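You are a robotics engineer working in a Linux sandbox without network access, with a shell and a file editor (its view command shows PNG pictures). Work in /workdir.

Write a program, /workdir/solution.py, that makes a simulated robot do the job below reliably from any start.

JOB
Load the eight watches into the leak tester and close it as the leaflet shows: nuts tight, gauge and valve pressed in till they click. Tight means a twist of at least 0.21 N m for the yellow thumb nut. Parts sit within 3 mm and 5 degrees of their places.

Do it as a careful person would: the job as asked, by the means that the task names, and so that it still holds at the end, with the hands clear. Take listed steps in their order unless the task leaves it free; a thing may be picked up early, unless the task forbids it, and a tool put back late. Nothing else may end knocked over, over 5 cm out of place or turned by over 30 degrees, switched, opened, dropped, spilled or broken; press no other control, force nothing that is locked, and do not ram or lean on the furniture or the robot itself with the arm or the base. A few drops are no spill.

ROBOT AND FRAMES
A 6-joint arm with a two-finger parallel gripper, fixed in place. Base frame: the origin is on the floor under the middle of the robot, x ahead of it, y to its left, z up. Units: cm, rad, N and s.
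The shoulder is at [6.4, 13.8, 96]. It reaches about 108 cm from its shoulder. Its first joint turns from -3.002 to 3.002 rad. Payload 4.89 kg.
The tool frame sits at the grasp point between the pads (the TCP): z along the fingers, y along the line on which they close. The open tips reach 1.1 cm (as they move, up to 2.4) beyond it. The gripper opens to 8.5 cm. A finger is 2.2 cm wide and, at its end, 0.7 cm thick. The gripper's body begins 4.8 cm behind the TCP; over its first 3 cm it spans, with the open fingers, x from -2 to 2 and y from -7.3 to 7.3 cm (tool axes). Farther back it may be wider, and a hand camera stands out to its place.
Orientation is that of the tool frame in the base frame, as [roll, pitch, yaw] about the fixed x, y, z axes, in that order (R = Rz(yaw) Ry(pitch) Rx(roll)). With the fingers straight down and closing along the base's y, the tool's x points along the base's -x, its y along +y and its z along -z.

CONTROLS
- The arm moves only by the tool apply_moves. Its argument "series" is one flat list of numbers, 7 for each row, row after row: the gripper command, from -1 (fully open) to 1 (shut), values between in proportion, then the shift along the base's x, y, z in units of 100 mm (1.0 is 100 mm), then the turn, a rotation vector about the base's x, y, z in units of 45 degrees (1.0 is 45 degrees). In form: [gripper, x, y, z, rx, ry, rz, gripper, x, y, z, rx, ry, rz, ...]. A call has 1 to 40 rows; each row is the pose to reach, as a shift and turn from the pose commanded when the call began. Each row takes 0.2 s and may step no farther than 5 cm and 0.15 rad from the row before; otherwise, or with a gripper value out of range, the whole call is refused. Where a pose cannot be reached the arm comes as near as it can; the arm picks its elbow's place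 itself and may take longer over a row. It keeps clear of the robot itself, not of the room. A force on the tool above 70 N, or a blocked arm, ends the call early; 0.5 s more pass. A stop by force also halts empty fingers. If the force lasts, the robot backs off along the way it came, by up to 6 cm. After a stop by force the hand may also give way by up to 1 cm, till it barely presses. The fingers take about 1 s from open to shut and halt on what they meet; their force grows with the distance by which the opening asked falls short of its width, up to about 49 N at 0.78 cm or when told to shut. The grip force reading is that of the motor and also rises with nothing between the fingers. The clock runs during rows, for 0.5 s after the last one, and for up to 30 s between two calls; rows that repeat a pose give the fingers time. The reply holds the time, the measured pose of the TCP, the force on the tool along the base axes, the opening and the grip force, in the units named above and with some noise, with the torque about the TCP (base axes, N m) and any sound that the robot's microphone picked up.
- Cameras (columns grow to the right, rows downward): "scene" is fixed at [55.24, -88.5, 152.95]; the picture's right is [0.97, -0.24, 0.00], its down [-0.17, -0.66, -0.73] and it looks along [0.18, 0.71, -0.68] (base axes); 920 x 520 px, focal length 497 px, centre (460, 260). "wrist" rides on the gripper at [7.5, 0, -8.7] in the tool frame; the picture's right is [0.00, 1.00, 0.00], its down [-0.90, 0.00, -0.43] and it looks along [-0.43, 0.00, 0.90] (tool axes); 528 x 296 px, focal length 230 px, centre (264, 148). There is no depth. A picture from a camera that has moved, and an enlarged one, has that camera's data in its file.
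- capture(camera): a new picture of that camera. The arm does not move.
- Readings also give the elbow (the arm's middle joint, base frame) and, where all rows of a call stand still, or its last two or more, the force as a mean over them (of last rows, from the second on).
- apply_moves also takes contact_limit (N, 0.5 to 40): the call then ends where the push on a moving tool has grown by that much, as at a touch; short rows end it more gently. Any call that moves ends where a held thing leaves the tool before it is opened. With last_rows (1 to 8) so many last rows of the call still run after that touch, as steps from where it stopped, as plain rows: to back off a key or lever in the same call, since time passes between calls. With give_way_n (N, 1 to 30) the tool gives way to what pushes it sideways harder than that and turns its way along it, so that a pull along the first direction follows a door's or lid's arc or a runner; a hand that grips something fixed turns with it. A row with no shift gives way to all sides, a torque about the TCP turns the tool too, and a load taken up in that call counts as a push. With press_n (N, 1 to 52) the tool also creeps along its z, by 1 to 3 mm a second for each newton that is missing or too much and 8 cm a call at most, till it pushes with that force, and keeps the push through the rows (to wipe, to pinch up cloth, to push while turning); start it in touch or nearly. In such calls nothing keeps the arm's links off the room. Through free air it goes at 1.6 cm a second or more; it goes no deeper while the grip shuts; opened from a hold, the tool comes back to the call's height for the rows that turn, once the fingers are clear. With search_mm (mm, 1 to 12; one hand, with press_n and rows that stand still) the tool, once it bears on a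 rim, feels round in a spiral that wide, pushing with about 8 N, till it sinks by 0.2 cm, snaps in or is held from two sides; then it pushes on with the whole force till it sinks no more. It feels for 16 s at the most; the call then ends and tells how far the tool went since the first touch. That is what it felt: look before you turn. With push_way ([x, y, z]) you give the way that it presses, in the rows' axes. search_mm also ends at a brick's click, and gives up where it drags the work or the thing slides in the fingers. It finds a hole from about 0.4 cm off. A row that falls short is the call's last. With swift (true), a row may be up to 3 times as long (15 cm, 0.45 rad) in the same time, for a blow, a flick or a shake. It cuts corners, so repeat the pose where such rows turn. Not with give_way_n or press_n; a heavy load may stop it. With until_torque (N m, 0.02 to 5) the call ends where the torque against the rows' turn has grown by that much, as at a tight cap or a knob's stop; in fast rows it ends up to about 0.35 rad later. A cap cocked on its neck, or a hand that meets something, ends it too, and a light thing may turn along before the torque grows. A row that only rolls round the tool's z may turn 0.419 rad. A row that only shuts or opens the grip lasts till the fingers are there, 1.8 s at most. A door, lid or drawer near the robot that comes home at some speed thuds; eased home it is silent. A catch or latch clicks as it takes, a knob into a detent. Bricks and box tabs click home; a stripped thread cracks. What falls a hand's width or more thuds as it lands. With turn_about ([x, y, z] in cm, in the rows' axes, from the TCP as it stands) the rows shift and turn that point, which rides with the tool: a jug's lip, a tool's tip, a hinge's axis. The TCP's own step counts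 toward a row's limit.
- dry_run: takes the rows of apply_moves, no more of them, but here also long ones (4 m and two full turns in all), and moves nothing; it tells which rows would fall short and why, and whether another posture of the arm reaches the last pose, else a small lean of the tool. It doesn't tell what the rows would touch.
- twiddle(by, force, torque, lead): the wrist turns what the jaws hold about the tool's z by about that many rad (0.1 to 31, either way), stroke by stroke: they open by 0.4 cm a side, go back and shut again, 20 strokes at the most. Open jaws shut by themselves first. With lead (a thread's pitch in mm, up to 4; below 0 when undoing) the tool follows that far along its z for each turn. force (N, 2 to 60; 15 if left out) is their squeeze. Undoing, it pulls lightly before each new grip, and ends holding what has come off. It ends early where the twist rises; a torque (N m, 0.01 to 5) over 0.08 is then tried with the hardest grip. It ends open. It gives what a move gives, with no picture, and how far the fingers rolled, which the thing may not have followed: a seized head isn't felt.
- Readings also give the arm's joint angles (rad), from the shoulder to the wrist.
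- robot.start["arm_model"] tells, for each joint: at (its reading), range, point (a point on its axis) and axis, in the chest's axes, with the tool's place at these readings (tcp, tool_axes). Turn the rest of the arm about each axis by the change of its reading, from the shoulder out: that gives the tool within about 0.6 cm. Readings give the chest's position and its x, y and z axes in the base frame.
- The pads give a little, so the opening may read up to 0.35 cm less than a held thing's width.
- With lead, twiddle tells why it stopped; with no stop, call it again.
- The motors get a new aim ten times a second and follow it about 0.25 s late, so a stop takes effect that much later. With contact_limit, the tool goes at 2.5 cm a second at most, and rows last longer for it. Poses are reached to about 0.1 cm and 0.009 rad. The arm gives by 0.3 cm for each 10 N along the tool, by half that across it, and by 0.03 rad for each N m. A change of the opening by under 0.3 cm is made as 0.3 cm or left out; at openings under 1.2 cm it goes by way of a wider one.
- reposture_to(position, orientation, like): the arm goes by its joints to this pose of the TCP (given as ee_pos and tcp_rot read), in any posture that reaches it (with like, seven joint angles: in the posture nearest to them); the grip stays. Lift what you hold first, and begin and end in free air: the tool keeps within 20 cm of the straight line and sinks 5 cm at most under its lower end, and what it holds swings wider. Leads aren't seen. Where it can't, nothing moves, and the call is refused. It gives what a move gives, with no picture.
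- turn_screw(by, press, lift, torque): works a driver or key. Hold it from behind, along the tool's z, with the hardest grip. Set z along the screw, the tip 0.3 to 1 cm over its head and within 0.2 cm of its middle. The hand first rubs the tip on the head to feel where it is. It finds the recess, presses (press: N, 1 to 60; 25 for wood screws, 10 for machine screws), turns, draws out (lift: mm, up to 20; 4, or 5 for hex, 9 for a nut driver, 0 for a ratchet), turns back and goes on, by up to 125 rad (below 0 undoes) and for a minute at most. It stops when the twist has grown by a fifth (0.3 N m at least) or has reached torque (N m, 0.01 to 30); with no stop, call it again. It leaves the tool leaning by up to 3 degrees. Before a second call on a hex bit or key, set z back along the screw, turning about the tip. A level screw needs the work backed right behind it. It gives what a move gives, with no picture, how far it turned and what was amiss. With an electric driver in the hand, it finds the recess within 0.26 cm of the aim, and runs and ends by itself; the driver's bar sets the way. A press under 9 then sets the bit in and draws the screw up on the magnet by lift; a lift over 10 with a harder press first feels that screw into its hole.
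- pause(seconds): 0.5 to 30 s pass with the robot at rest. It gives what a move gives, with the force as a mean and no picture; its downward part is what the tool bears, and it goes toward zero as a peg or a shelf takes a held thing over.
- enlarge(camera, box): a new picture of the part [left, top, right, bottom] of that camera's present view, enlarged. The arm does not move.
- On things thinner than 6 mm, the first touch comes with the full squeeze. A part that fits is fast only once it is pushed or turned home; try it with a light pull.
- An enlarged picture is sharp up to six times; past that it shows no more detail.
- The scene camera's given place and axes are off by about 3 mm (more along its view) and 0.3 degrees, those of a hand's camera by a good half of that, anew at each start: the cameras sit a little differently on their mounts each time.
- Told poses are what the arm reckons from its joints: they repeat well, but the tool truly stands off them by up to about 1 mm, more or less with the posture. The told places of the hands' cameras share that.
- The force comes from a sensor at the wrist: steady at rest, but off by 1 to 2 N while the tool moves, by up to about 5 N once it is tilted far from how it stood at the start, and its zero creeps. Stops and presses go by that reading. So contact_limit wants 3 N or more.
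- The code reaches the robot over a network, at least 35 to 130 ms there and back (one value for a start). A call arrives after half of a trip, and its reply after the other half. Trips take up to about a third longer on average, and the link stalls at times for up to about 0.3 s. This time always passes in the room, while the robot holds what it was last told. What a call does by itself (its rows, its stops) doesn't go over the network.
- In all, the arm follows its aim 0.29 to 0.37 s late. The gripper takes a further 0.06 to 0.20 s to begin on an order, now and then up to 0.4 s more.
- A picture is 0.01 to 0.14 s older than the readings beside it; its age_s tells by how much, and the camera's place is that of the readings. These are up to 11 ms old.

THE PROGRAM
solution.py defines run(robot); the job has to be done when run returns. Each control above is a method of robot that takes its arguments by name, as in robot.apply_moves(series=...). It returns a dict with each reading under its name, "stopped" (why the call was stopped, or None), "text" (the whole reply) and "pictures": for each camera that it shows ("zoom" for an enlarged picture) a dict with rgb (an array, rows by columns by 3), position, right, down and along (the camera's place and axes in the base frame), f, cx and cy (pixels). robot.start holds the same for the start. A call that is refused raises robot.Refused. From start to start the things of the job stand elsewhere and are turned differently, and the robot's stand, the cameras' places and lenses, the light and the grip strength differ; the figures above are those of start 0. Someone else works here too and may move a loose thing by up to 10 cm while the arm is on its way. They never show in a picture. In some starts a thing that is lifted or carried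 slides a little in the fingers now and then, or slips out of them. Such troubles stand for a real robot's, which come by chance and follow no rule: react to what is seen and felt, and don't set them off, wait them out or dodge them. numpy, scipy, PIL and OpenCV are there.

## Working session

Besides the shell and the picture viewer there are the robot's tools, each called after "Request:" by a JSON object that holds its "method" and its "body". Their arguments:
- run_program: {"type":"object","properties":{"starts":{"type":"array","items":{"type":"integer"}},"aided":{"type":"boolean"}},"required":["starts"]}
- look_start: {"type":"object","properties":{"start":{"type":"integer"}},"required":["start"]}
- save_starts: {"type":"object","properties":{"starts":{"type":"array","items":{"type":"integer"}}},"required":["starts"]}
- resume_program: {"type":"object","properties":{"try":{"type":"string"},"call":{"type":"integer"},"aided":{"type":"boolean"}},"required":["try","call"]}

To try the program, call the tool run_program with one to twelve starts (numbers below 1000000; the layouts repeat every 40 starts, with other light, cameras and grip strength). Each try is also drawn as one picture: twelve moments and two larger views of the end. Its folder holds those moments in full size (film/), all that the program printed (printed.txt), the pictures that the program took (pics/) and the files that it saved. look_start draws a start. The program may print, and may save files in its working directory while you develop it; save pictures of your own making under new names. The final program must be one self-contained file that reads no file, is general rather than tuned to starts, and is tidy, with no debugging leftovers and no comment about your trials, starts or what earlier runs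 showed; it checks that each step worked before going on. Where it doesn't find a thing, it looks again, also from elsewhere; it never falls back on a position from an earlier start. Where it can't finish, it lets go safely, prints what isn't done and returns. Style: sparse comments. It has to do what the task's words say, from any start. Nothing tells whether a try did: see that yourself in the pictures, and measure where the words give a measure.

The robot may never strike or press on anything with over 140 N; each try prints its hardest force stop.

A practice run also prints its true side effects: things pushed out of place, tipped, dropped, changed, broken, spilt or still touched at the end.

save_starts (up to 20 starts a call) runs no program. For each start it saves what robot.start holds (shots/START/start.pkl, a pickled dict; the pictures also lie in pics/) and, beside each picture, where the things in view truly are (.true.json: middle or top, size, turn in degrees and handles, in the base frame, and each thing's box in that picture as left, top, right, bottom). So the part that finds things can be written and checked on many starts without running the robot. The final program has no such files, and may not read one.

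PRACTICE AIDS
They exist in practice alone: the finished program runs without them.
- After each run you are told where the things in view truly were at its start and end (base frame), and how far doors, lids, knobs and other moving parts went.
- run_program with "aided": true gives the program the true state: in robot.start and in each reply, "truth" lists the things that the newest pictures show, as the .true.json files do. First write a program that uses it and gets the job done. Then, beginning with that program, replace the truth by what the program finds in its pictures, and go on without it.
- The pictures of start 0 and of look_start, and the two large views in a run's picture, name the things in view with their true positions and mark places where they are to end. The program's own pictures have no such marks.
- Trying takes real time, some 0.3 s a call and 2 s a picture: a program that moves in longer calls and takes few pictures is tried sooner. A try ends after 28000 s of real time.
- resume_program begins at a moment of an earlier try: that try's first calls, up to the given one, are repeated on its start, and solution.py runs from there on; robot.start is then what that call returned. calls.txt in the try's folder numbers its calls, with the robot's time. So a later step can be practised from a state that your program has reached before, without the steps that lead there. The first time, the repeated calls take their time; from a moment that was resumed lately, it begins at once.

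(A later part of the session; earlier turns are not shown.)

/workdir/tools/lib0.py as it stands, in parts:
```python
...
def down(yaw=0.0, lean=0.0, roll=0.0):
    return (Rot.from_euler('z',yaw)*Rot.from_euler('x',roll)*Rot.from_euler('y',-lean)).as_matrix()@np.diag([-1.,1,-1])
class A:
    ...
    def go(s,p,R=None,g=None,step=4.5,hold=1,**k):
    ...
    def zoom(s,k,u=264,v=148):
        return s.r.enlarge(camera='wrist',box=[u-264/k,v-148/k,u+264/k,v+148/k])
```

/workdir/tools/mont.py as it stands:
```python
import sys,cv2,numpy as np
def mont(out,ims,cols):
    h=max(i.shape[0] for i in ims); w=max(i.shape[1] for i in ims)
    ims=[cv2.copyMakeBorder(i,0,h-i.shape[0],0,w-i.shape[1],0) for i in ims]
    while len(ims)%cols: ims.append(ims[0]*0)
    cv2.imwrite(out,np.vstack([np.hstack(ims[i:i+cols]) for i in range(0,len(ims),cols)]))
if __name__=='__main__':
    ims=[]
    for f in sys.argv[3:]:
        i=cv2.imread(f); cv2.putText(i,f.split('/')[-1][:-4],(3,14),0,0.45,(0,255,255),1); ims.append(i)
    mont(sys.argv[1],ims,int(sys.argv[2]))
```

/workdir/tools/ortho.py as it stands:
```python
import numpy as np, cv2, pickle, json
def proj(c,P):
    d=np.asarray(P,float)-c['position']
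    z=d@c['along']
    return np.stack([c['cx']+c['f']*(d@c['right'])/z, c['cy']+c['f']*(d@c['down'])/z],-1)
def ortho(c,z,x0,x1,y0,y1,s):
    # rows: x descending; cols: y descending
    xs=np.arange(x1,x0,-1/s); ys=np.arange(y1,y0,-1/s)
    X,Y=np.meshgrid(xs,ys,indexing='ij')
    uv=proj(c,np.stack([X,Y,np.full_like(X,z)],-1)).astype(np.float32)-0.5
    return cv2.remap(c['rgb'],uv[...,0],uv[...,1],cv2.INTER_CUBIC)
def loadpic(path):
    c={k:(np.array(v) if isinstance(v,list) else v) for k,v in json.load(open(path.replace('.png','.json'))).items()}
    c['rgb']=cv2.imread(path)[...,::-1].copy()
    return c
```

View /workdir/tmp/m.png

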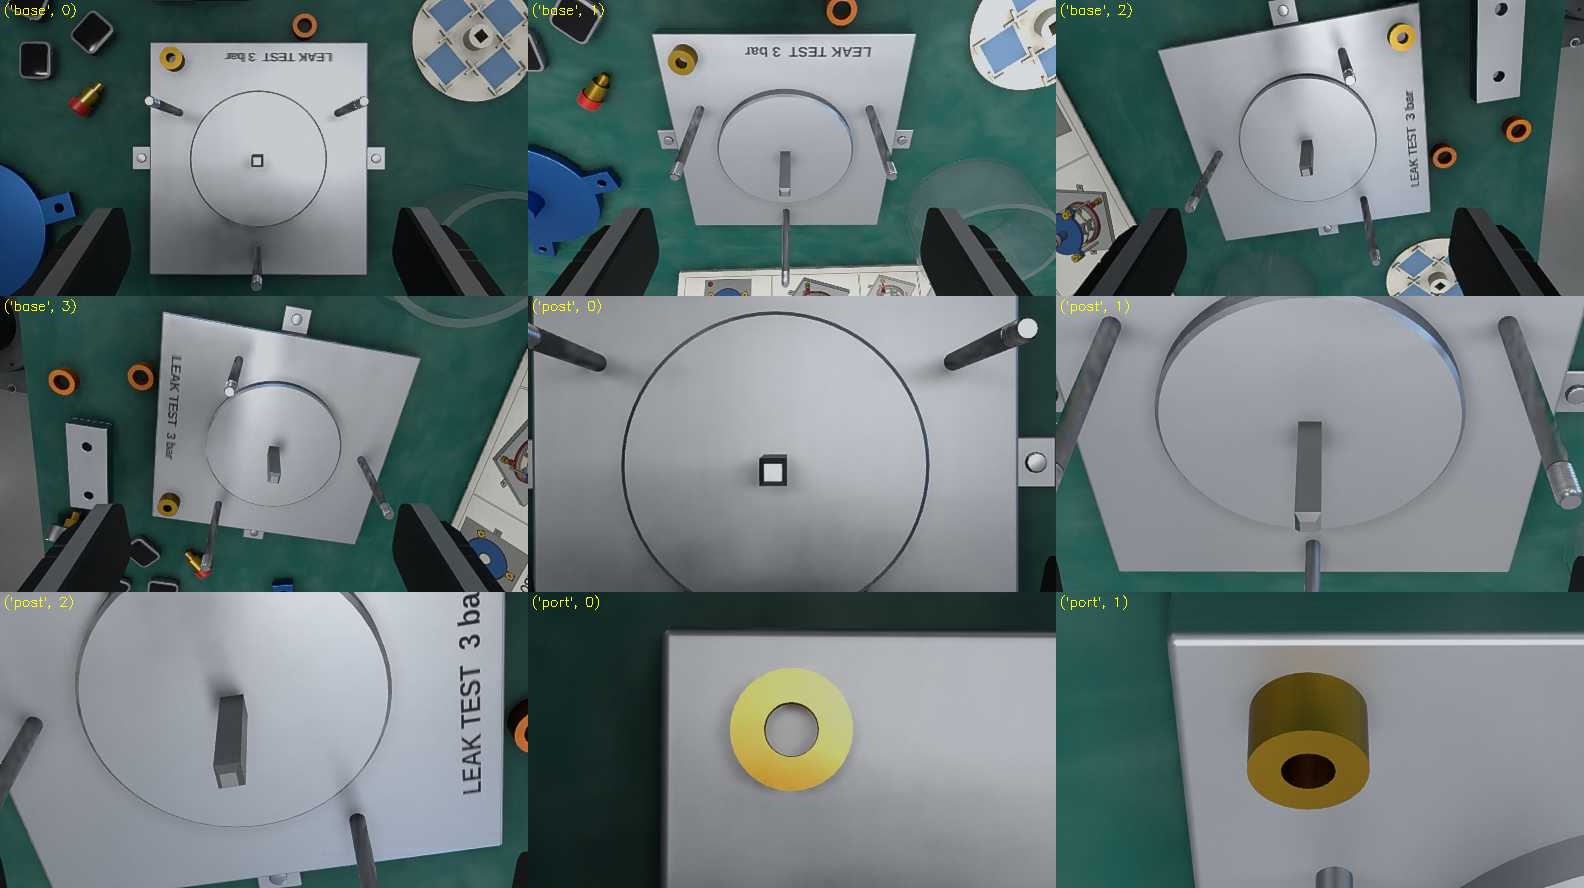

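View /workdir/tmp/m2.png

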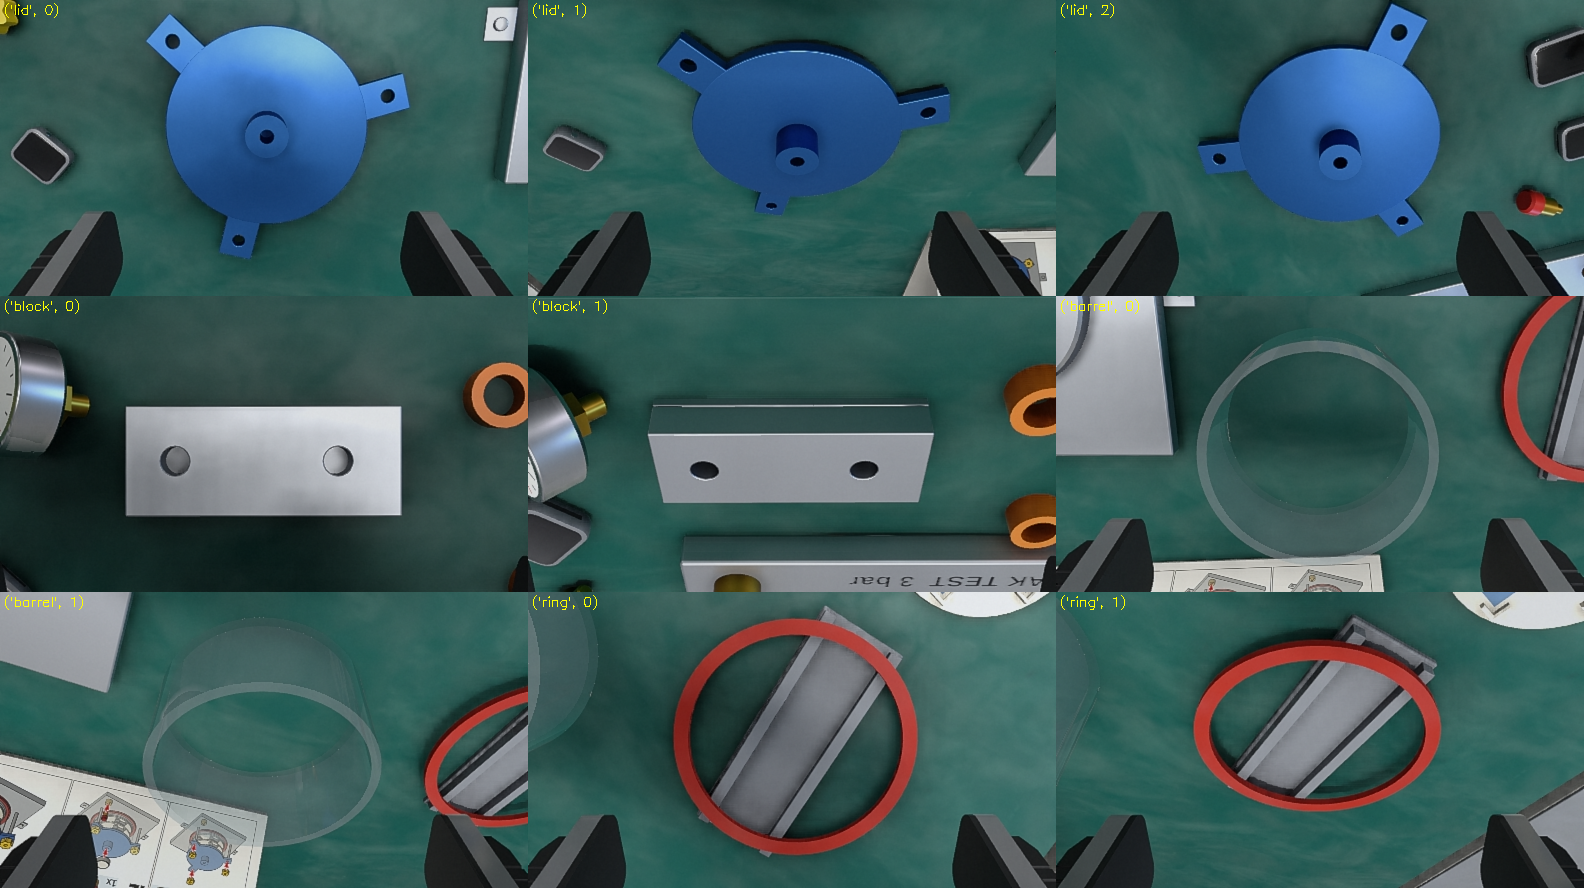

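```bash
cd /workdir
cat > tools/meas.py <<'EOF'
import numpy as np, cv2, pickle
from scipy.spatial.transform import Rotation as Rot
from scipy.optimize import least_squares
from mont import mont
def rz(a): return Rot.from_euler('z',a).as_matrix()
def circ(r,z,x=0,y=0,n=48,kind='top',hole=False):
    a=np.arange(n)*2*np.pi/n; N=np.c_[np.cos(a),np.sin(a),0*a]
    return N*r+[x,y,z], np.c_[-N[:,1],N[:,0],0*a], kind
def seg(a,b,n=12,kind='top'):
    a=np.array(a,float);b=np.array(b,float);t=(np.arange(n)+.5)[:,None]/n
    return a+(b-a)*t, np.tile((b-a)/np.linalg.norm(b-a),(n,1)), kind
def rect(hx,hy,z,x=0,y=0,n=12,kind='top',cut=0):
    return [seg([x+hx,y-hy+cut,z],[x+hx,y+hy-cut,z],n,kind),seg([x+hx-cut,y+hy,z],[x-hx+cut,y+hy,z],n,kind),seg([x-hx,y+hy-cut,z],[x-hx,y-hy+cut,z],n,kind),seg([x-hx+cut,y-hy,z],[x+hx-cut,y-hy,z],n,kind)]
def sil(r,z0,z1,eye,x=0,y=0,n=12):
    d=eye[:2]-[x,y]; a=np.arctan2(d[1],d[0]); b=np.arccos(min(1,r/np.hypot(*d)))
    return [seg([x+r*np.cos(a+s*b),y+r*np.sin(a+s*b),z0],[x+r*np.cos(a+s*b),y+r*np.sin(a+s*b),z1],n) for s in(1,-1)]
def turn(E,a): return [(P@rz(a).T,T@rz(a).T,k) for P,T,k in E]
def fix(c,q):
    A=np.array([c['right'],c['down'],c['along']])
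    return c['position']+np.array([q.get('c'+k,0) for k in 'xyz'])@A, Rot.from_rotvec([q.get('r'+k,0) for k in 'xyz']).as_matrix()@A
def pts(c,model,q,i):
    pos,A=fix(c,q)
    pos=pos+[q.get(f'v{i}{k}',0) for k in 'xyz']
    R=rz(q.get('yaw',0))@Rot.from_euler('y',q.get('pitch',0)).as_matrix(); t=np.array([q['x'],q['y'],q['z']])
    eye=(pos-t)@R
    E=model(q,eye)
    P=np.vstack([e[0] for e in E]);T=np.vstack([e[1] for e in E])
    kind=np.concatenate([[e[2]]*len(e[0]) for e in E]); gid=np.concatenate([[j]*len(e[0]) for j,e in enumerate(E)])
    out=np.cross(T,[0,0,1]); fc=((eye-P)*out).sum(1)/np.linalg.norm(eye-P,axis=1)
    vis=(kind=='top')|((kind=='near')&(fc>0.1))|((kind=='far')&(fc<-0.1))
    def pr(P):
        d=(P@R.T+t-pos)@A.T
        return d[:,:2]/d[:,2:]*c['f']*(1+q.get('df',0))+[c['cx'],c['cy']]
    uv=pr(P); tv=pr(P+T*.01)-uv; tv/=np.linalg.norm(tv,axis=1)[:,None]+1e-9
    return uv,np.c_[-tv[:,1],tv[:,0]],vis,gid
def search(c,uv,n,w):
    s=np.arange(-w-1,w+1.01,.25)
    im=cv2.GaussianBlur(c['rgb'].astype(np.float32),(0,0),.6)
    m=(uv[:,None]+s[None,:,None]*n[:,None]-.5).astype(np.float32)
    pr=cv2.remap(im,m[...,0],m[...,1],cv2.INTER_LINEAR)
    g=np.linalg.norm(pr[:,4:]-pr[:,:-4],axis=2); s=s[2:-2]
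    pk=np.zeros_like(g); pk[:,1:-1]=g[:,1:-1]*((g[:,1:-1]>=g[:,2:])&(g[:,1:-1]>=g[:,:-2]))
    k=(np.minimum(pk,40)*np.exp(-.5*(s/w)**2*2)).argmax(1); i=np.arange(len(k))
    ww=np.maximum(g-0.6*g[i,k][:,None],0)*(abs(s[None]-s[k][:,None])<1.1)
    off=(ww*s).sum(1)/(ww.sum(1)+1e-9)
    ok=(pk[i,k]>5)&(uv[:,0]>3)&(uv[:,0]<c['rgb'].shape[1]-3)&(uv[:,1]>3)&(uv[:,1]<c['rgb'].shape[0]-3)
    return uv+off[:,None]*n,ok
def fit(cs,model,q,free,widths=(10,6,4,3,2,2),out=None,sig=None,cols=3):
    q=dict(q); free=free.split(); sig=sig or {}
    for k in free: q.setdefault(k,0)
    q0=dict(q)
    for w in widths:
        obs=[]
        for i,c in enumerate(cs):
            uv,n,vis,_=pts(c,model,q,i); e,ok=search(c,uv,n,w); obs.append((e,n,ok&vis))
        def res(x):
            qq=dict(q,**dict(zip(free,x)))
            return np.concatenate([((pts(c,model,qq,i)[0]-e)*n).sum(1)[ok] for i,(c,(e,n,ok)) in enumerate(zip(cs,obs))]+[[(qq[k]-q0[k])/sig.get(k,.03 if k[0]=='v' and k[1].isdigit() else 1)*.3 for k in free]])
        r=least_squares(res,[q[k] for k in free],loss='cauchy',f_scale=max(.3,w/6),max_nfev=12)
        q.update(zip(free,r.x))
    print('med',np.median(abs(r.fun)).round(2),' '.join(f'{k}={q[k]:.3f}' if k[0]!='r' or len(k)>2 or k[-1] not in 'xyz' else f'{k}={q[k]:.4f}' for k in free))
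    if out:
        ims=[]
        for i,c in enumerate(cs):
            im=c['rgb'][...,::-1].copy(); uv,n,vis,_=pts(c,model,q,i)
            for p in uv[vis]:
                if 0<=p[0]<im.shape[1] and 0<=p[1]<im.shape[0]: cv2.circle(im,(int(p[0]),int(p[1])),1,(255,0,255),-1)
            ims.append(im)
        mont(out,ims,cols)
    return q
S=pickle.load(open('/workdir/runs/006_start2/survey.pkl','rb'))
def V(*names): return [c for k,c in S.items() if k[0] in names]
EOF
cat > tools/m1.py <<'EOF'
from meas import *
def base(q,eye):
    E=rect(q['hx'],q['hy'],q['zp'],n=30,cut=.5)+[circ(q['rb'],q['zb'],n=90),circ(q['rb2'],q['zp'],n=90,kind='near')]
    for k in range(3):
        x,y=q['rs']*np.cos(k*2*np.pi/3),q['rs']*np.sin(k*2*np.pi/3)
        E+=sil(q['ws'],q['zp']+.3,q['zs']-1.5,eye,x,y,16)+[circ(q['wt'],q['zs'],x,y,12)]
    E+=[circ(q['rp'],q['zq'],q['px'],q['py'],32),circ(q['rh'],q['zq'],q['px'],q['py'],24),circ(q['rp'],q['zp'],q['px'],q['py'],32,'near')]
    E+=rect(q['pt'],q['pt'],q['zt'],n=3)+rect(q['pw'],q['pw'],q['zt2'],n=3,kind='near')+rect(q['pw'],q['pw'],q['zb'],n=3,kind='near')
    return E
q=dict(x=69.4,y=7.55,z=74,hx=11.75,hy=11,zp=1.5,rb=6.6,rb2=6.7,zb=2.5,rs=9.4,ws=.4,wt=.33,zs=11.5,rp=1.15,rh=.5,zq=3,px=-9.8,py=-8.7,pt=.3,pw=.5,zt=8.6,zt2=8.2)
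cs=V('base','post','port')
c=cs[0]; 
for uv,z in (((258.5,158.5),76.5),((171,58),77)):
    d=c['along']+c['right']*(uv[0]-c['cx'])/c['f']+c['down']*(uv[1]-c['cy'])/c['f']; P=c['position']+d*(z-c['position'][2])/d[2]; print(P)
    if z==76.5: q['x'],q['y']=P[:2]
    else: q['px'],q['py']=P[0]-q['x'],P[1]-q['y']
q=fit(cs[:7],base,q,'x y yaw hx hy zp zb cx cy cz rx ry rz',widths=(10,8,6,4))
q=fit(cs,base,q,'x y yaw px py zq rp rh zs zt zt2 rs',widths=(14,10,6,4))
q=fit(cs,base,q,'x y yaw hx hy zp zb cx cy cz rx ry rz px py zq rp rh zs zt zt2 rs rb rb2 ws wt pt pw',widths=(5,4,3,2,2),out='/workdir/tmp/m.png')
pickle.dump(q,open('/workdir/tmp/qb.pkl','wb'))
EOF
cd tools; time python3 m1.py
```

```text
[70.96610921  6.33753356 76.5       ]
[61.1457622  -2.21948722 77.        ]
med 0.41 x=70.987 y=6.502 yaw=-0.002 hx=11.862 hy=11.071 zp=1.542 zb=2.805 cx=0.139 cy=-0.095 cz=-0.210 rx=0.0019 ry=-0.0011 rz=-0.0016
med 0.33 x=70.988 y=6.506 yaw=-0.002 px=-9.793 py=-8.512 zq=3.014 rp=1.121 rh=0.495 zs=11.413 zt=8.370 zt2=8.045 rs=9.362
med 0.19 x=70.974 y=6.517 yaw=0.000 hx=11.658 hy=10.894 zp=1.553 zb=2.782 cx=0.151 cy=-0.074 cz=0.403 rx=0.0011 ry=-0.0009 rz=0.0005 px=-9.777 py=-8.490 zq=2.980 rp=1.093 rh=0.484 zs=11.286 zt=8.288 zt2=7.969 rs=9.178 rb=6.504 rb2=6.681 ws=0.391 wt=0.311 pt=0.305 pw=0.488
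real	0m12.463s
user	0m19.083s
sys	0m0.222s
```

View /workdir/tmp/m.png

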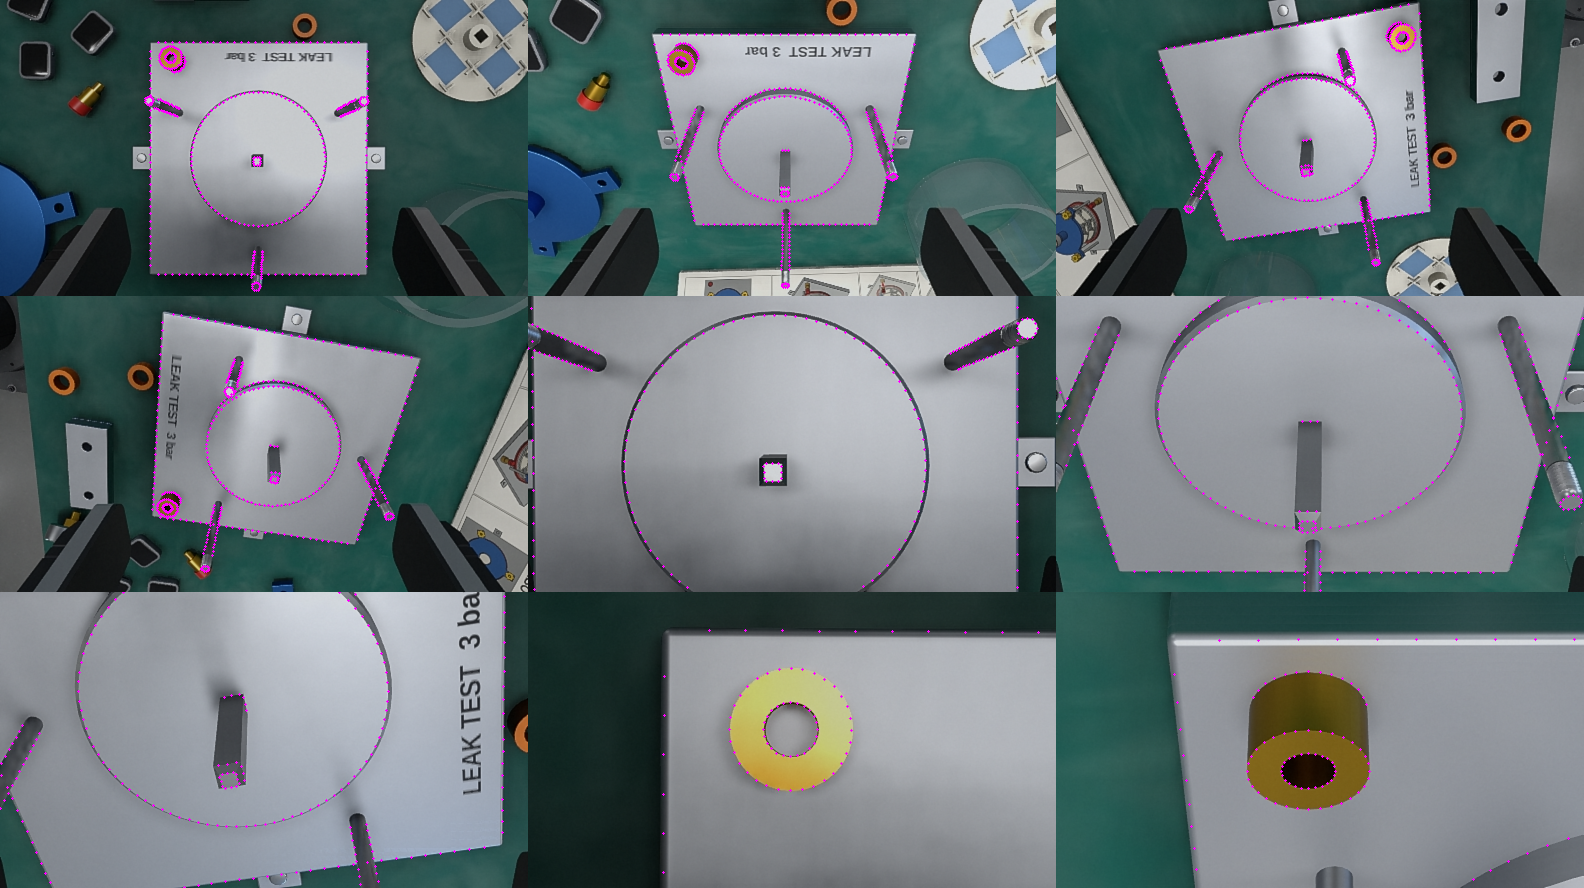

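```bash
cd /workdir/tools; cat > m2.py <<'EOF'
from meas import *
qb=pickle.load(open('/workdir/tmp/qb.pkl','rb'))
cal={k:qb[k] for k in 'cx cy cz rx ry rz'.split()}; cal['cz']=0.2
def disc(q,eye):
    E=[circ(q['r0'],q['zd'],n=90),circ(q['r0'],0,n=90,kind='near'),circ(q['rhub'],q['zh'],n=32),circ(q['rhub'],q['zd'],n=32,kind='near')]+rect(q['sq'],q['sq'],q['zh'],n=5)
    for k in range(4): E+=turn(rect(q['a'],q['b'],q['zd'],x=q['rc'],n=8,cut=.6),k*np.pi/2)
    return E
q=dict(cal,x=58.6,y=28.8,z=74,yaw=np.radians(-140),r0=6.4,zd=.4,rhub=1.2,zh=1.6,sq=.55,a=1.4,b=1.6,rc=3.9)
cs=V('disc','hub')
q=fit(cs,disc,q,'x y yaw cz a b rc zd')
q=fit(cs,disc,q,'x y yaw cz a b rc zd rhub zh sq '+' '.join(f'v{i}{k}' for i in range(5) for k in 'xy'),widths=(4,3,2,2))
from ortho import ortho
c=dict(cs[3]); c['position'],A=fix(c,q); c['right'],c['down'],c['along']=A
def orth(c,q,z,x0,x1,y0,y1,s):
    X,Y=np.meshgrid(np.arange(x0,x1,1/s),np.arange(y0,y1,1/s))
    P=np.stack([X,Y,0*X+z],-1)@rz(q['yaw']).T+[q['x'],q['y'],q['z']]
    d=(P-c['position'])@np.array([c['right'],c['down'],c['along']]).T
    uv=(d[...,:2]/d[...,2:]*c['f']+[c['cx'],c['cy']]-.5).astype(np.float32)
    return cv2.remap(c['rgb'],uv[...,0],uv[...,1],cv2.INTER_CUBIC)[...,::-1].copy()
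c0=dict(cs[0]); c0['position'],A=fix(c0,q); c0['right'],c0['down'],c0['along']=A
c4=dict(cs[4]); c4['position'],A=fix(c4,q); c4['right'],c4['down'],c4['along']=A
ims=[orth(c,q,.7,-3.5,3.5,-3.5,3.5,50),orth(c4,q,.8,-3.5,3.5,-3.5,3.5,50),orth(c0,q,.8,0,7,-3.5,3.5,50)]
mont('/workdir/tmp/m.png',ims,3)
def ring(q,eye): return [circ(q['r0'],q['h'],n=90),circ(q['r1'],q['h'],n=90),circ(q['r0'],0,n=90,kind='near'),circ(q['r1'],0,n=90,kind='far')]
fit(V('ring'),ring,dict(cal,x=76.9,y=48.9,z=75.3,r0=7.75,r1=6.75,h=.5),'x y cz r1')
fit(V('barrel'),ring,dict(cal,x=81,y=28.2,z=74,r0=7.45,r1=6.85,h=7),'x y cz r1',widths=(5,4,3,2))
fit(V('spacer'),lambda q,e:ring(q,e)[:3],dict(cal,x=50.1,y=9.4,z=74,r0=1.2,r1=.75,h=1.2),'x y r0 r1 h')
EOF
python3 m2.py
```

```text
med 0.2 x=58.633 y=28.836 yaw=-2.440 cz=0.351 a=1.449 b=1.752 rc=3.898 zd=0.386
med 0.09 x=58.636 y=28.837 yaw=-2.440 cz=0.391 a=1.449 b=1.750 rc=3.895 zd=0.372 rhub=1.197 zh=1.568 sq=0.548 v0x=0.001 v0y=-0.009 v1x=-0.026 v1y=0.004 v2x=0.017 v2y=-0.011 v3x=-0.002 v3y=0.003 v4x=0.003 v4y=0.014
med 0.2 x=76.915 y=48.929 cz=0.386 r1=6.814
med 0.12 x=81.002 y=28.217 cz=0.341 r1=6.835
med 0.15 x=50.080 y=9.401 r0=1.209 r1=0.773 h=1.195
```

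View /workdir/tmp/m.png

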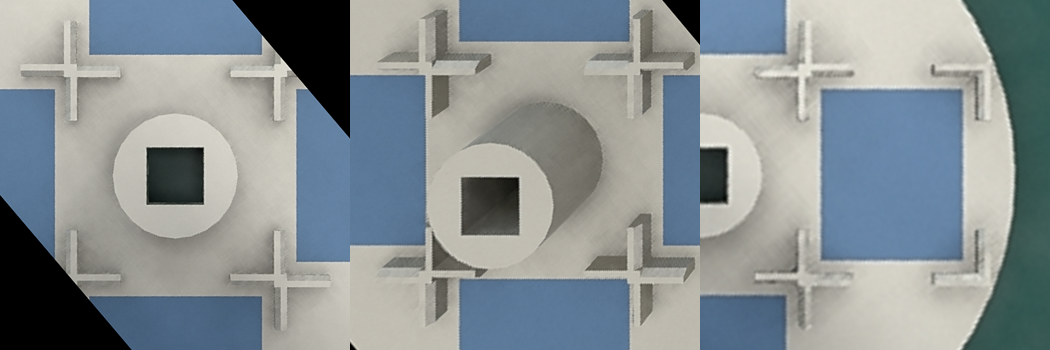

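```bash
cd /workdir/tools; cat > m3.py <<'EOF'
from meas import *
import cv2
qb=pickle.load(open('/workdir/tmp/qb.pkl','rb'))
cal={k:qb[k] for k in 'cx cy cz rx ry rz'.split()}; cal['cz']=0.37
vv=lambda n:' '+' '.join(f'v{i}{k}' for i in range(n) for k in 'xy')
def lid(q,eye):
    E=[circ(q['r0'],q['zp'],n=90),circ(q['r0'],q['z0'],n=90,kind='near'),circ(q['rhub'],q['zh'],n=32),circ(q['rhub'],q['zp'],n=32,kind='near'),circ(q['rh'],q['zh'],n=16)]
    for k in range(3):
        L=[seg([8,-q['w'],q['zl']],[q['l'],-q['w'],q['zl']],6),seg([q['l'],-q['w'],q['zl']],[q['l'],q['w'],q['zl']],6),seg([q['l'],q['w'],q['zl']],[8,q['w'],q['zl']],6),circ(q['rl'],q['zl'],q['rs'],0,16)]
        E+=turn(L,k*2*np.pi/3+q.get(f'a{k}',0))
    return E
q=dict(cal,x=80.1,y=-23,z=74,yaw=np.radians(-104),r0=7.45,zp=1,z0=0,rhub=1.5,zh=3.5,rh=.5,w=1.2,l=10.7,zl=1,rl=.5,rs=9.2)
c=V('lid')[0]
def bp(c,uv,z):
    pos,A=fix(c,cal); d=A[2]+A[0]*(uv[0]-c['cx'])/c['f']+A[1]*(uv[1]-c['cy'])/c['f']; return pos+d*(z-pos[2])/d[2]
C=bp(c,(266.5,136.5),77.5); H=bp(c,(388,96),75); q['x'],q['y']=C[:2]; q['yaw']=np.arctan2(*(H-C)[1::-1]); print(C,np.degrees(q['yaw']))
q=fit(V('lid'),lid,q,'x y yaw r0 zp zl l w rs')
q=fit(V('lid'),lid,q,'x y yaw r0 zp zl l w rs rhub zh rh rl a1 a2'+vv(3),widths=(4,3,2,2),out='/workdir/tmp/a.png')
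def nut(q,eye):
    a=np.arange(84)*2*np.pi/84; r=q['rm']+q['ra']*np.cos(7*a); dr=-7*q['ra']*np.sin(7*a)
    P=np.c_[r*np.cos(a),r*np.sin(a),0*a+q['h']]; T=np.c_[dr*np.cos(a)-r*np.sin(a),dr*np.sin(a)+r*np.cos(a),0*a]; T/=np.linalg.norm(T,axis=1)[:,None]
    return [(P,T,'top'),circ(q['rh'],q['h'],n=20),(P*[1,1,0]+[0,0,q['z0']],T,'near')]
c=V('nut')[0]; C=bp(c,(255.5,203),75.9); H=bp(c,(344,181),75.9)
q=dict(cal,x=C[0],y=C[1],z=74,yaw=np.arctan2(*(H-C)[1::-1]),rm=1.35,ra=.15,h=1.9,rh=.42,z0=.3); print(C,np.degrees(q['yaw']))
q=fit(V('nut'),nut,q,'x y yaw rm ra h rh z0'+vv(3),out='/workdir/tmp/b.png')
def rr(hx,hy,r,z,kind='top'):
    E=rect(hx,hy,z,cut=r,n=8,kind=kind)
    for k,(sx,sy) in enumerate(((1,1),(-1,1),(-1,-1),(1,-1))):
        P,T,_=circ(r,z,sx*(hx-r),sy*(hy-r),16); E.append((P[4*k+1:4*k+4],T[4*k+1:4*k+4],kind))
    return E
def watch(q,eye): return rr(q['gx'],q['gy'],q['gr'],q['zg'])+rr(q['hx'],q['hy'],q['hr'],q['zh'])
q=dict(cal,x=53.7,y=-27.9,z=74,yaw=np.radians(-12),gx=1.35,gy=1.7,gr=.55,zg=1.08,hx=1.55,hy=1.9,hr=.75,zh=1.0)
q=fit(V('watch'),watch,q,'x y yaw gx gy gr zg hx hy hr zh',widths=(6,4,3,2,2),out='/workdir/tmp/c.png',cols=4)
def block(q,eye): return rect(q['hx'],q['hy'],q['h'],n=14)+[circ(q['rh'],q['h'],0,q['y1'],16),circ(q['rh'],q['h'],0,q['y2'],16)]
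c=V('block')[0]; C=bp(c,(263.5,165),76); print(C,bp(c,(175,165),76)-C,bp(c,(338,165),76)-C,bp(c,(126,110),76)-C)
q=fit(V('block'),block,dict(cal,x=C[0],y=C[1],z=74,hx=2,hy=5,h=2,rh=.55,y1=-3.2,y2=2.7),'x y yaw hx hy h rh y1 y2')
mont('/workdir/tmp/m.png',[cv2.imread('/workdir/tmp/'+k+'.png')[:,:1056] for k in 'abc'],1)
EOF
python3 m3.py
```

```text
[ 78.54573792 -22.66682144  77.5       ] 105.47267355790305
med 0.19 x=78.572 y=-22.632 yaw=1.849 r0=7.432 zp=1.295 zl=1.262 l=10.564 w=1.279 rs=9.187
med 0.16 x=78.588 y=-22.625 yaw=1.851 r0=7.447 zp=1.255 zl=1.241 l=10.577 w=1.281 rs=9.193 rhub=1.494 zh=3.470 rh=0.486 rl=0.493 a1=-0.002 a2=-0.002 v0x=0.003 v0y=0.009 v1x=-0.017 v1y=-0.001 v2x=0.011 v2y=-0.008
[ 49.3595884  -17.43904134  75.9       ] 103.52128343110931
med 0.12 x=49.382 y=-17.435 yaw=1.853 rm=1.356 ra=0.161 h=1.857 rh=0.429 z0=0.546 v0x=0.005 v0y=-0.004 v1x=-0.034 v1y=0.005 v2x=0.014 v2y=-0.001
med 0.3 x=53.659 y=-27.883 yaw=-0.213 gx=1.392 gy=1.688 gr=0.529 zg=1.060 hx=1.573 hy=1.877 hr=0.654 zh=1.010
[52.48089283  0.51445346 76.        ] [-1.81116338e-03 -3.16782149e+00  0.00000000e+00] [1.52324464e-03 2.66423624e+00 0.00000000e+00] [-1.9715757  -4.92002821  0.        ]
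med 0.16 x=52.497 y=0.505 yaw=0.001 hx=1.964 hy=4.973 h=1.769 rh=0.537 y1=-3.187 y2=2.718
```

View /workdir/tmp/m.png

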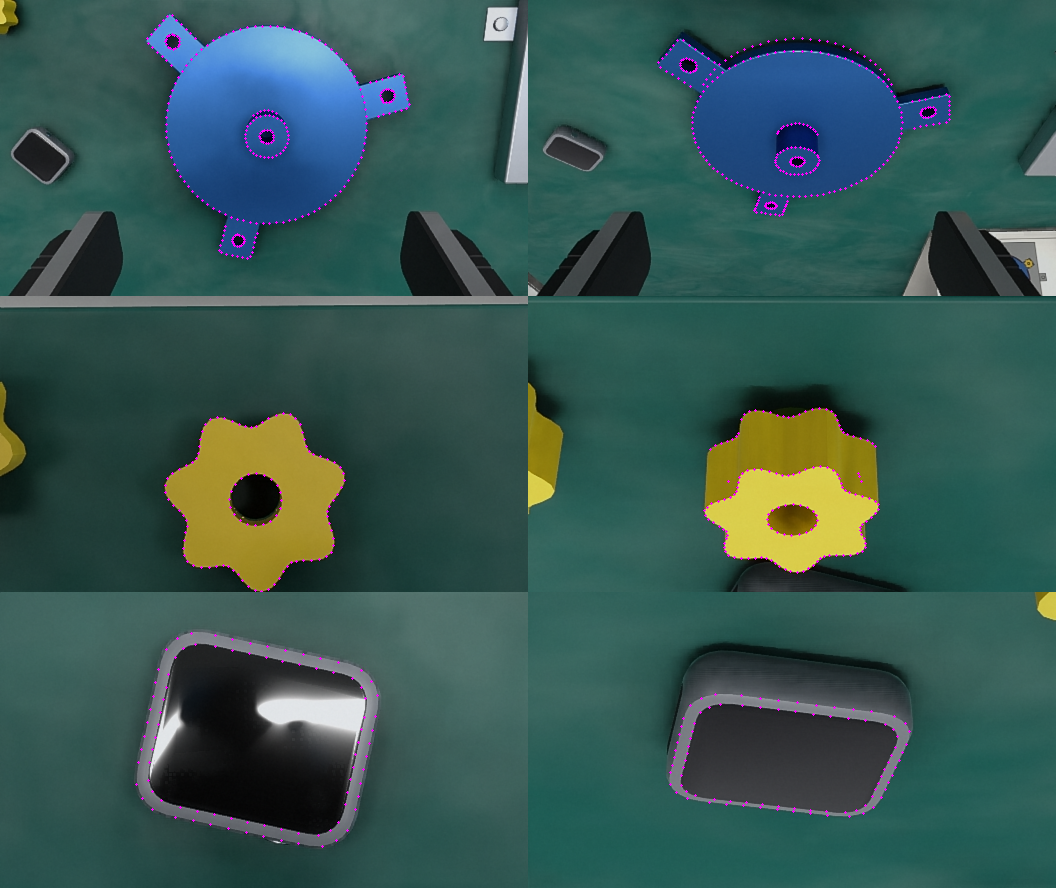

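```bash
cd /workdir/tools
cat > m4.py <<'EOF'
from meas import *
import cv2
qb=pickle.load(open('/workdir/tmp/qb.pkl','rb'))
cal={k:qb[k] for k in 'cx cy cz rx ry rz'.split()}; cal['cz']=0.37
vv=lambda n:' '+' '.join(f'v{i}{k}' for i in range(n) for k in 'xy')
def tri(cs,uvs):
    M=np.zeros((3,3));b=np.zeros(3)
    for c,uv in zip(cs,uvs):
        pos,A=fix(c,cal); d=A[2]+A[0]*(uv[0]-c['cx'])/c['f']+A[1]*(uv[1]-c['cy'])/c['f']; d/=np.linalg.norm(d)
        Q=np.eye(3)-np.outer(d,d); M+=Q; b+=Q@pos
    return np.linalg.solve(M,b)
def cc(r,z,eye,up,n=32):
    facing=(eye[2]>z)==up
    return circ(r,z,n=n,kind='top' if facing else 'near')
G=V('gauge'); top=tri(G[:3],[(188,234),(188,244),(157,161)]); tip=tri([G[1],G[3]],[(312,168),(361,66)])
a=top-tip; print(top,tip,np.linalg.norm(a)); L=np.linalg.norm(a); a/=L
def gauge(q,eye):
    E=[circ(q['rd'],0,n=48,kind='top' if eye[2]>0 else 'no'),cc(q['r0'],-q['ch'],eye,True,48),circ(q['r0'],-q['h'],n=48,kind='near')]+sil(q['r0'],-q['h'],-q['ch'],eye)
    s=sil(q['rs'],-q['L']+.15,-q['hn'],eye)+[circ(q['rs']-.08,-q['L'],n=16,kind='near'),circ(q['rs'],-q['hn'],n=16,kind='near')]
    return E+[(P,T,k if eye[2]<8 else 'no') for P,T,k in s]
q=dict(cal,x=top[0],y=top[1],z=top[2],yaw=np.arctan2(a[1],a[0]),pitch=np.arccos(a[2]),rd=1.8,r0=2,ch=.1,h=1.55,rs=.42,L=L,hn=2.4)
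q=fit(G,gauge,q,'x y z yaw pitch',widths=(10,6,4))
q=fit(G,gauge,q,'x y z yaw pitch rd r0 ch h rs L hn'+vv(4),widths=(6,4,3,2),out='/workdir/tmp/a.png',cols=2)
W=V('valve'); tip=tri([W[1],W[3]],[(305,133),(252,114)]); top=tri([W[0],W[2]],[(158,277),(122,139)])
a=top-tip; print(top,tip,np.linalg.norm(a)); L=np.linalg.norm(a); a/=L
def valve(q,eye):
    return sil(q['rs'],.1,q['z1']-.2,eye)+sil(q['rb'],q['z1'],q['z2']-.1,eye)+sil(q['rc'],q['z2'],q['z3'],eye)+[cc(q['rt'],0,eye,False),circ(q['rb'],q['z1'],kind='near'),circ(q['rc'],q['z2'],kind='near'),circ(q['rc'],q['z3'],kind='near'),cc(q['rcc'],q['z4'],eye,True)]
q=dict(cal,x=tip[0],y=tip[1],z=tip[2],yaw=np.arctan2(a[1],a[0]),pitch=np.arccos(a[2]),rs=.42,rt=.33,rb=.72,rc=.92,rcc=.75,z1=1,z2=2.5,z3=3.4,z4=3.6)
q=fit(W,valve,q,'x y z yaw pitch',widths=(16,10,6))
q=fit(W,valve,q,'x y z yaw pitch rs rt rb rc rcc z1 z2 z3 z4'+vv(4),widths=(10,6,4,3,2),out='/workdir/tmp/b.png',cols=2)
mont('/workdir/tmp/m.png',[cv2.imread('/workdir/tmp/a.png'),cv2.imread('/workdir/tmp/b.png')],1)
EOF
python3 m4.py
```

```text
[50.07376199 -8.959052   76.63138151] [50.45825529 -6.26940971 74.17960627] 3.6596738282055754
med 1.12 x=50.044 y=-8.930 z=76.745 yaw=-1.753 pitch=0.790
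med 0.39 x=50.087 y=-8.961 z=76.604 yaw=-1.725 pitch=0.814 rd=1.911 r0=2.048 ch=0.112 h=1.712 rs=0.458 L=3.665 hn=2.550 v0x=0.073 v0y=-0.008 v1x=-0.004 v1y=0.014 v2x=-0.076 v2y=-0.123 v3x=0.003 v3y=0.234
[ 66.09252438 -12.26354694  75.27703269] [63.42235116 -9.75575567 74.68000921] 3.7115063148793395
med 2.16 x=63.489 y=-9.767 z=74.638 yaw=-0.737 pitch=1.379
med 0.18 x=63.413 y=-9.759 z=74.684 yaw=-0.715 pitch=1.446 rs=0.449 rt=0.453 rb=0.799 rc=1.000 rcc=0.796 z1=0.898 z2=2.494 z3=3.502 z4=3.701 v0x=-0.001 v0y=0.001 v1x=0.014 v1y=-0.013 v2x=0.005 v2y=0.039 v3x=-0.024 v3y=-0.006
```

View /workdir/tmp/m.png

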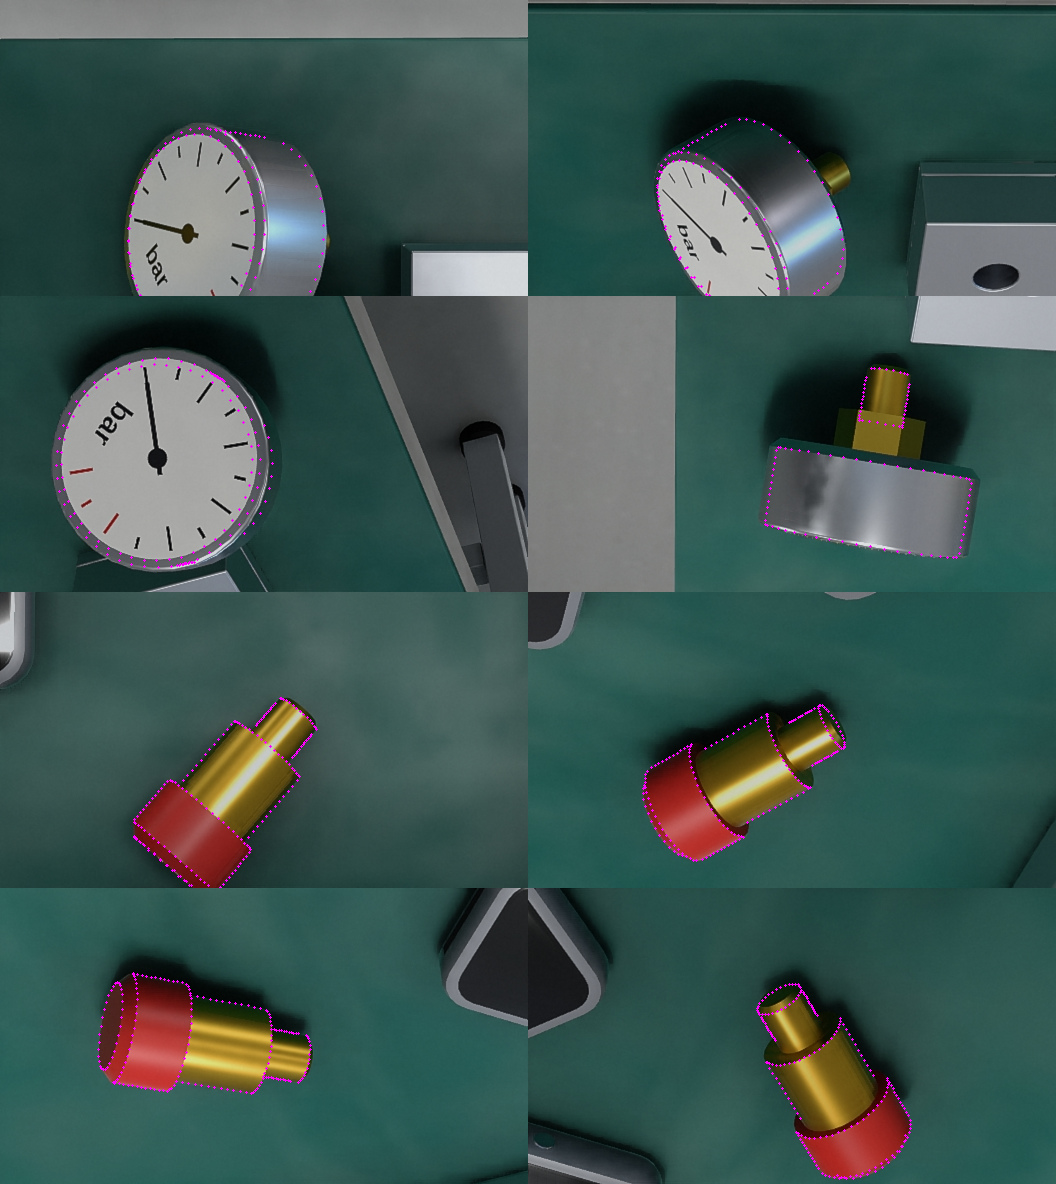

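```bash
cd /workdir/tools; sed -i 's/rd=1.8,r0=2,ch=.1,h=1.55,rs=.42,L=L,hn=2.4/rd=1.9,r0=2.15,ch=.12,h=1.7,rs=.45,L=L,hn=2.7,pitchx=0/; s/pitch=np.arccos(a\[2\]),rd/pitch=.85,rd/' m4.py; sed -i "s/^q=fit(G,gauge,q,'x y z yaw pitch',widths=(10,6,4))/q=fit(G,gauge,q,'yaw pitch',widths=(8,6,4))/; s/rd r0 ch h rs L hn'+vv(4),widths=(6,4,3,2)/rd r0 ch h rs L hn',widths=(4,3,3,2)/" m4.py; python3 m4.py | head -3; cd ..; cat tools/lib0.py | sed "s/^        print('go'.*//" > solution.py; cat >> solution.py <<'EOF'
def run(robot):
    a=A(robot)
    out={}
    sc=robot.start['pictures']['scene']
    def pr(P):
        d=np.array(P)-sc['position']; z=d@sc['along']
        return sc['cx']+sc['f']*(d@sc['right'])/z, sc['cy']+sc['f']*(d@sc['down'])/z
    P=np.array([52,-5,108.])
    a.go(P,down(0))
    v=P-sc['position']; az=np.arctan2(v[1],v[0]); el=np.arctan2(-v[2],np.hypot(v[0],v[1]))
    R0=down(az,-el)
    for name,R,gs in (('front',R0,(-1,0,0.5,1)),('side',R0@Rot.from_euler('z',-np.pi/2).as_matrix(),(1,))):
        a.go(P,R)
        for g in gs:
            a.go(P,R,g=g,hold=8)
            u,w=pr(P-R[:,2]*7)
            out[name,g]=dict(robot.enlarge(camera='scene',box=[u-150,w-85,u+150,w+85])['pictures']['zoom'],p=a.p,R=a.R,w=a.last['grip_width'])
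    a.go([70,-15,100],down(0))
    for g in (-1,-0.5,0,0.3,0.6,0.8,1):
        a.go([70,-15,100],g=g,hold=8)
        out['w',g]=dict(a.zoom(2,264,200)['pictures']['zoom'],p=a.p,R=a.R,w=a.last['grip_width'])
        print(g,a.last['grip_width'],a.last['grasp_force'])
    a.go([88,-14,104],down(0,0.5))
    out['leaf',0]=robot.capture(camera='wrist')['pictures']['wrist']
    for i,(u,v) in enumerate(((200,150),(330,150),(200,210),(330,210))):
        out['leaf',i+1]=a.zoom(3,u,v)['pictures']['zoom']
    pickle.dump(out,open('survey.pkl','wb'))
EOF
```

```text
[50.07376199 -8.959052   76.63138151] [50.45825529 -6.26940971 74.17960627] 3.6596738282055754
med 1.82 yaw=-1.720 pitch=0.843
med 0.4 x=50.060 y=-8.955 z=76.682 yaw=-1.722 pitch=0.835 rd=1.960 r0=2.181 ch=0.069 h=1.634 rs=0.453 L=3.615 hn=2.641
```

Request:
{"method": "run_program", "body": {"starts": [1]}}

```text
start 1: the program ran to its end; ended at 48 s after 34 calls; force stops 0; side effects: none; picture: runs/007_start1/film.png
truly, at the start (base frame, cm): red sealing ring middle [91.2, 28.4, 75.5], turned 10.0 degrees; clear pressure barrel middle [98.4, 8.4, 77.5], turned -96.0 degrees; blue pressure lid middle [94.8, -52.0, 75.7], turned -83.0 degrees; carousel disc middle [70.6, 28.4, 74.8], turned 8.0 degrees; orange spacer middle [82.6, 4.5, 74.6], turned -83.0 degrees; sealed grey watch middle [72.7, -29.8, 74.5], turned -94.0 degrees; sealed grey watch middle [68.3, -39.1, 74.5], turned -115.0 degrees; sealed grey watch middle [65.0, -56.8, 74.5], turned 76.0 degrees; sealed grey watch middle [66.5, -47.5, 74.5], turned 91.0 degrees; carousel disc middle [71.2, 9.0, 74.8], turned 158.0 degrees; orange spacer middle [68.8, -6.4, 74.6], turned 84.0 degrees; sealed grey watch middle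 [77.2, -57.1, 74.5], turned 155.0 degrees; sealed grey watch middle [74.4, -36.6, 74.5], turned -88.0 degrees; sealed grey watch middle [75.9, -68.8, 74.5], turned -70.0 degrees; sealed grey watch middle [77.4, -49.9, 74.5], turned -71.0 degrees; yellow thumb nut middle [75.8, -42.9, 74.9], turned -61.0 degrees
truly, at the end (base frame, cm): red sealing ring middle [91.2, 28.4, 75.5], turned 10.0 degrees; clear pressure barrel middle [98.4, 8.4, 77.5], turned -96.0 degrees; blue pressure lid middle [94.8, -52.0, 75.7], turned -83.0 degrees; carousel disc middle [70.6, 28.4, 74.8], turned 8.0 degrees; orange spacer middle [82.6, 4.5, 74.6], turned -83.0 degrees; sealed grey watch middle [72.7, -29.8, 74.5], turned -94.0 degrees; sealed grey watch middle [68.3, -39.1, 74.5], turned -115.0 degrees; sealed grey watch middle [65.0, -56.8, 74.5], turned 76.0 degrees; sealed grey watch middle [66.5, -47.5, 74.5], turned 91.0 degrees; carousel disc middle [71.2, 9.0, 74.8], turned 158.0 degrees; orange spacer middle [68.8, -6.4, 74.6], turned 84.0 degrees; sealed grey watch middle [77.2, -57.1, 74.5], turned 155.0 degrees; sealed grey watch middle [74.4, -36.6, 74.5], turned -88.0 degrees; sealed grey watch middle [75.9, -68.8, 74.5], turned -70.0 degrees; sealed grey watch middle [77.4, -49.9, 74.5], turned -71.0 degrees; yellow thumb nut middle [75.8, -42.9, 74.9], turned -61.0 degrees
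-1 8.47 0.2
-0.5 6.4 0.0
0 4.31 0.2
0.3 2.99 0.1
0.6 1.72 0.0
0.8 0.79 0.0
1 0.0 36.1
```

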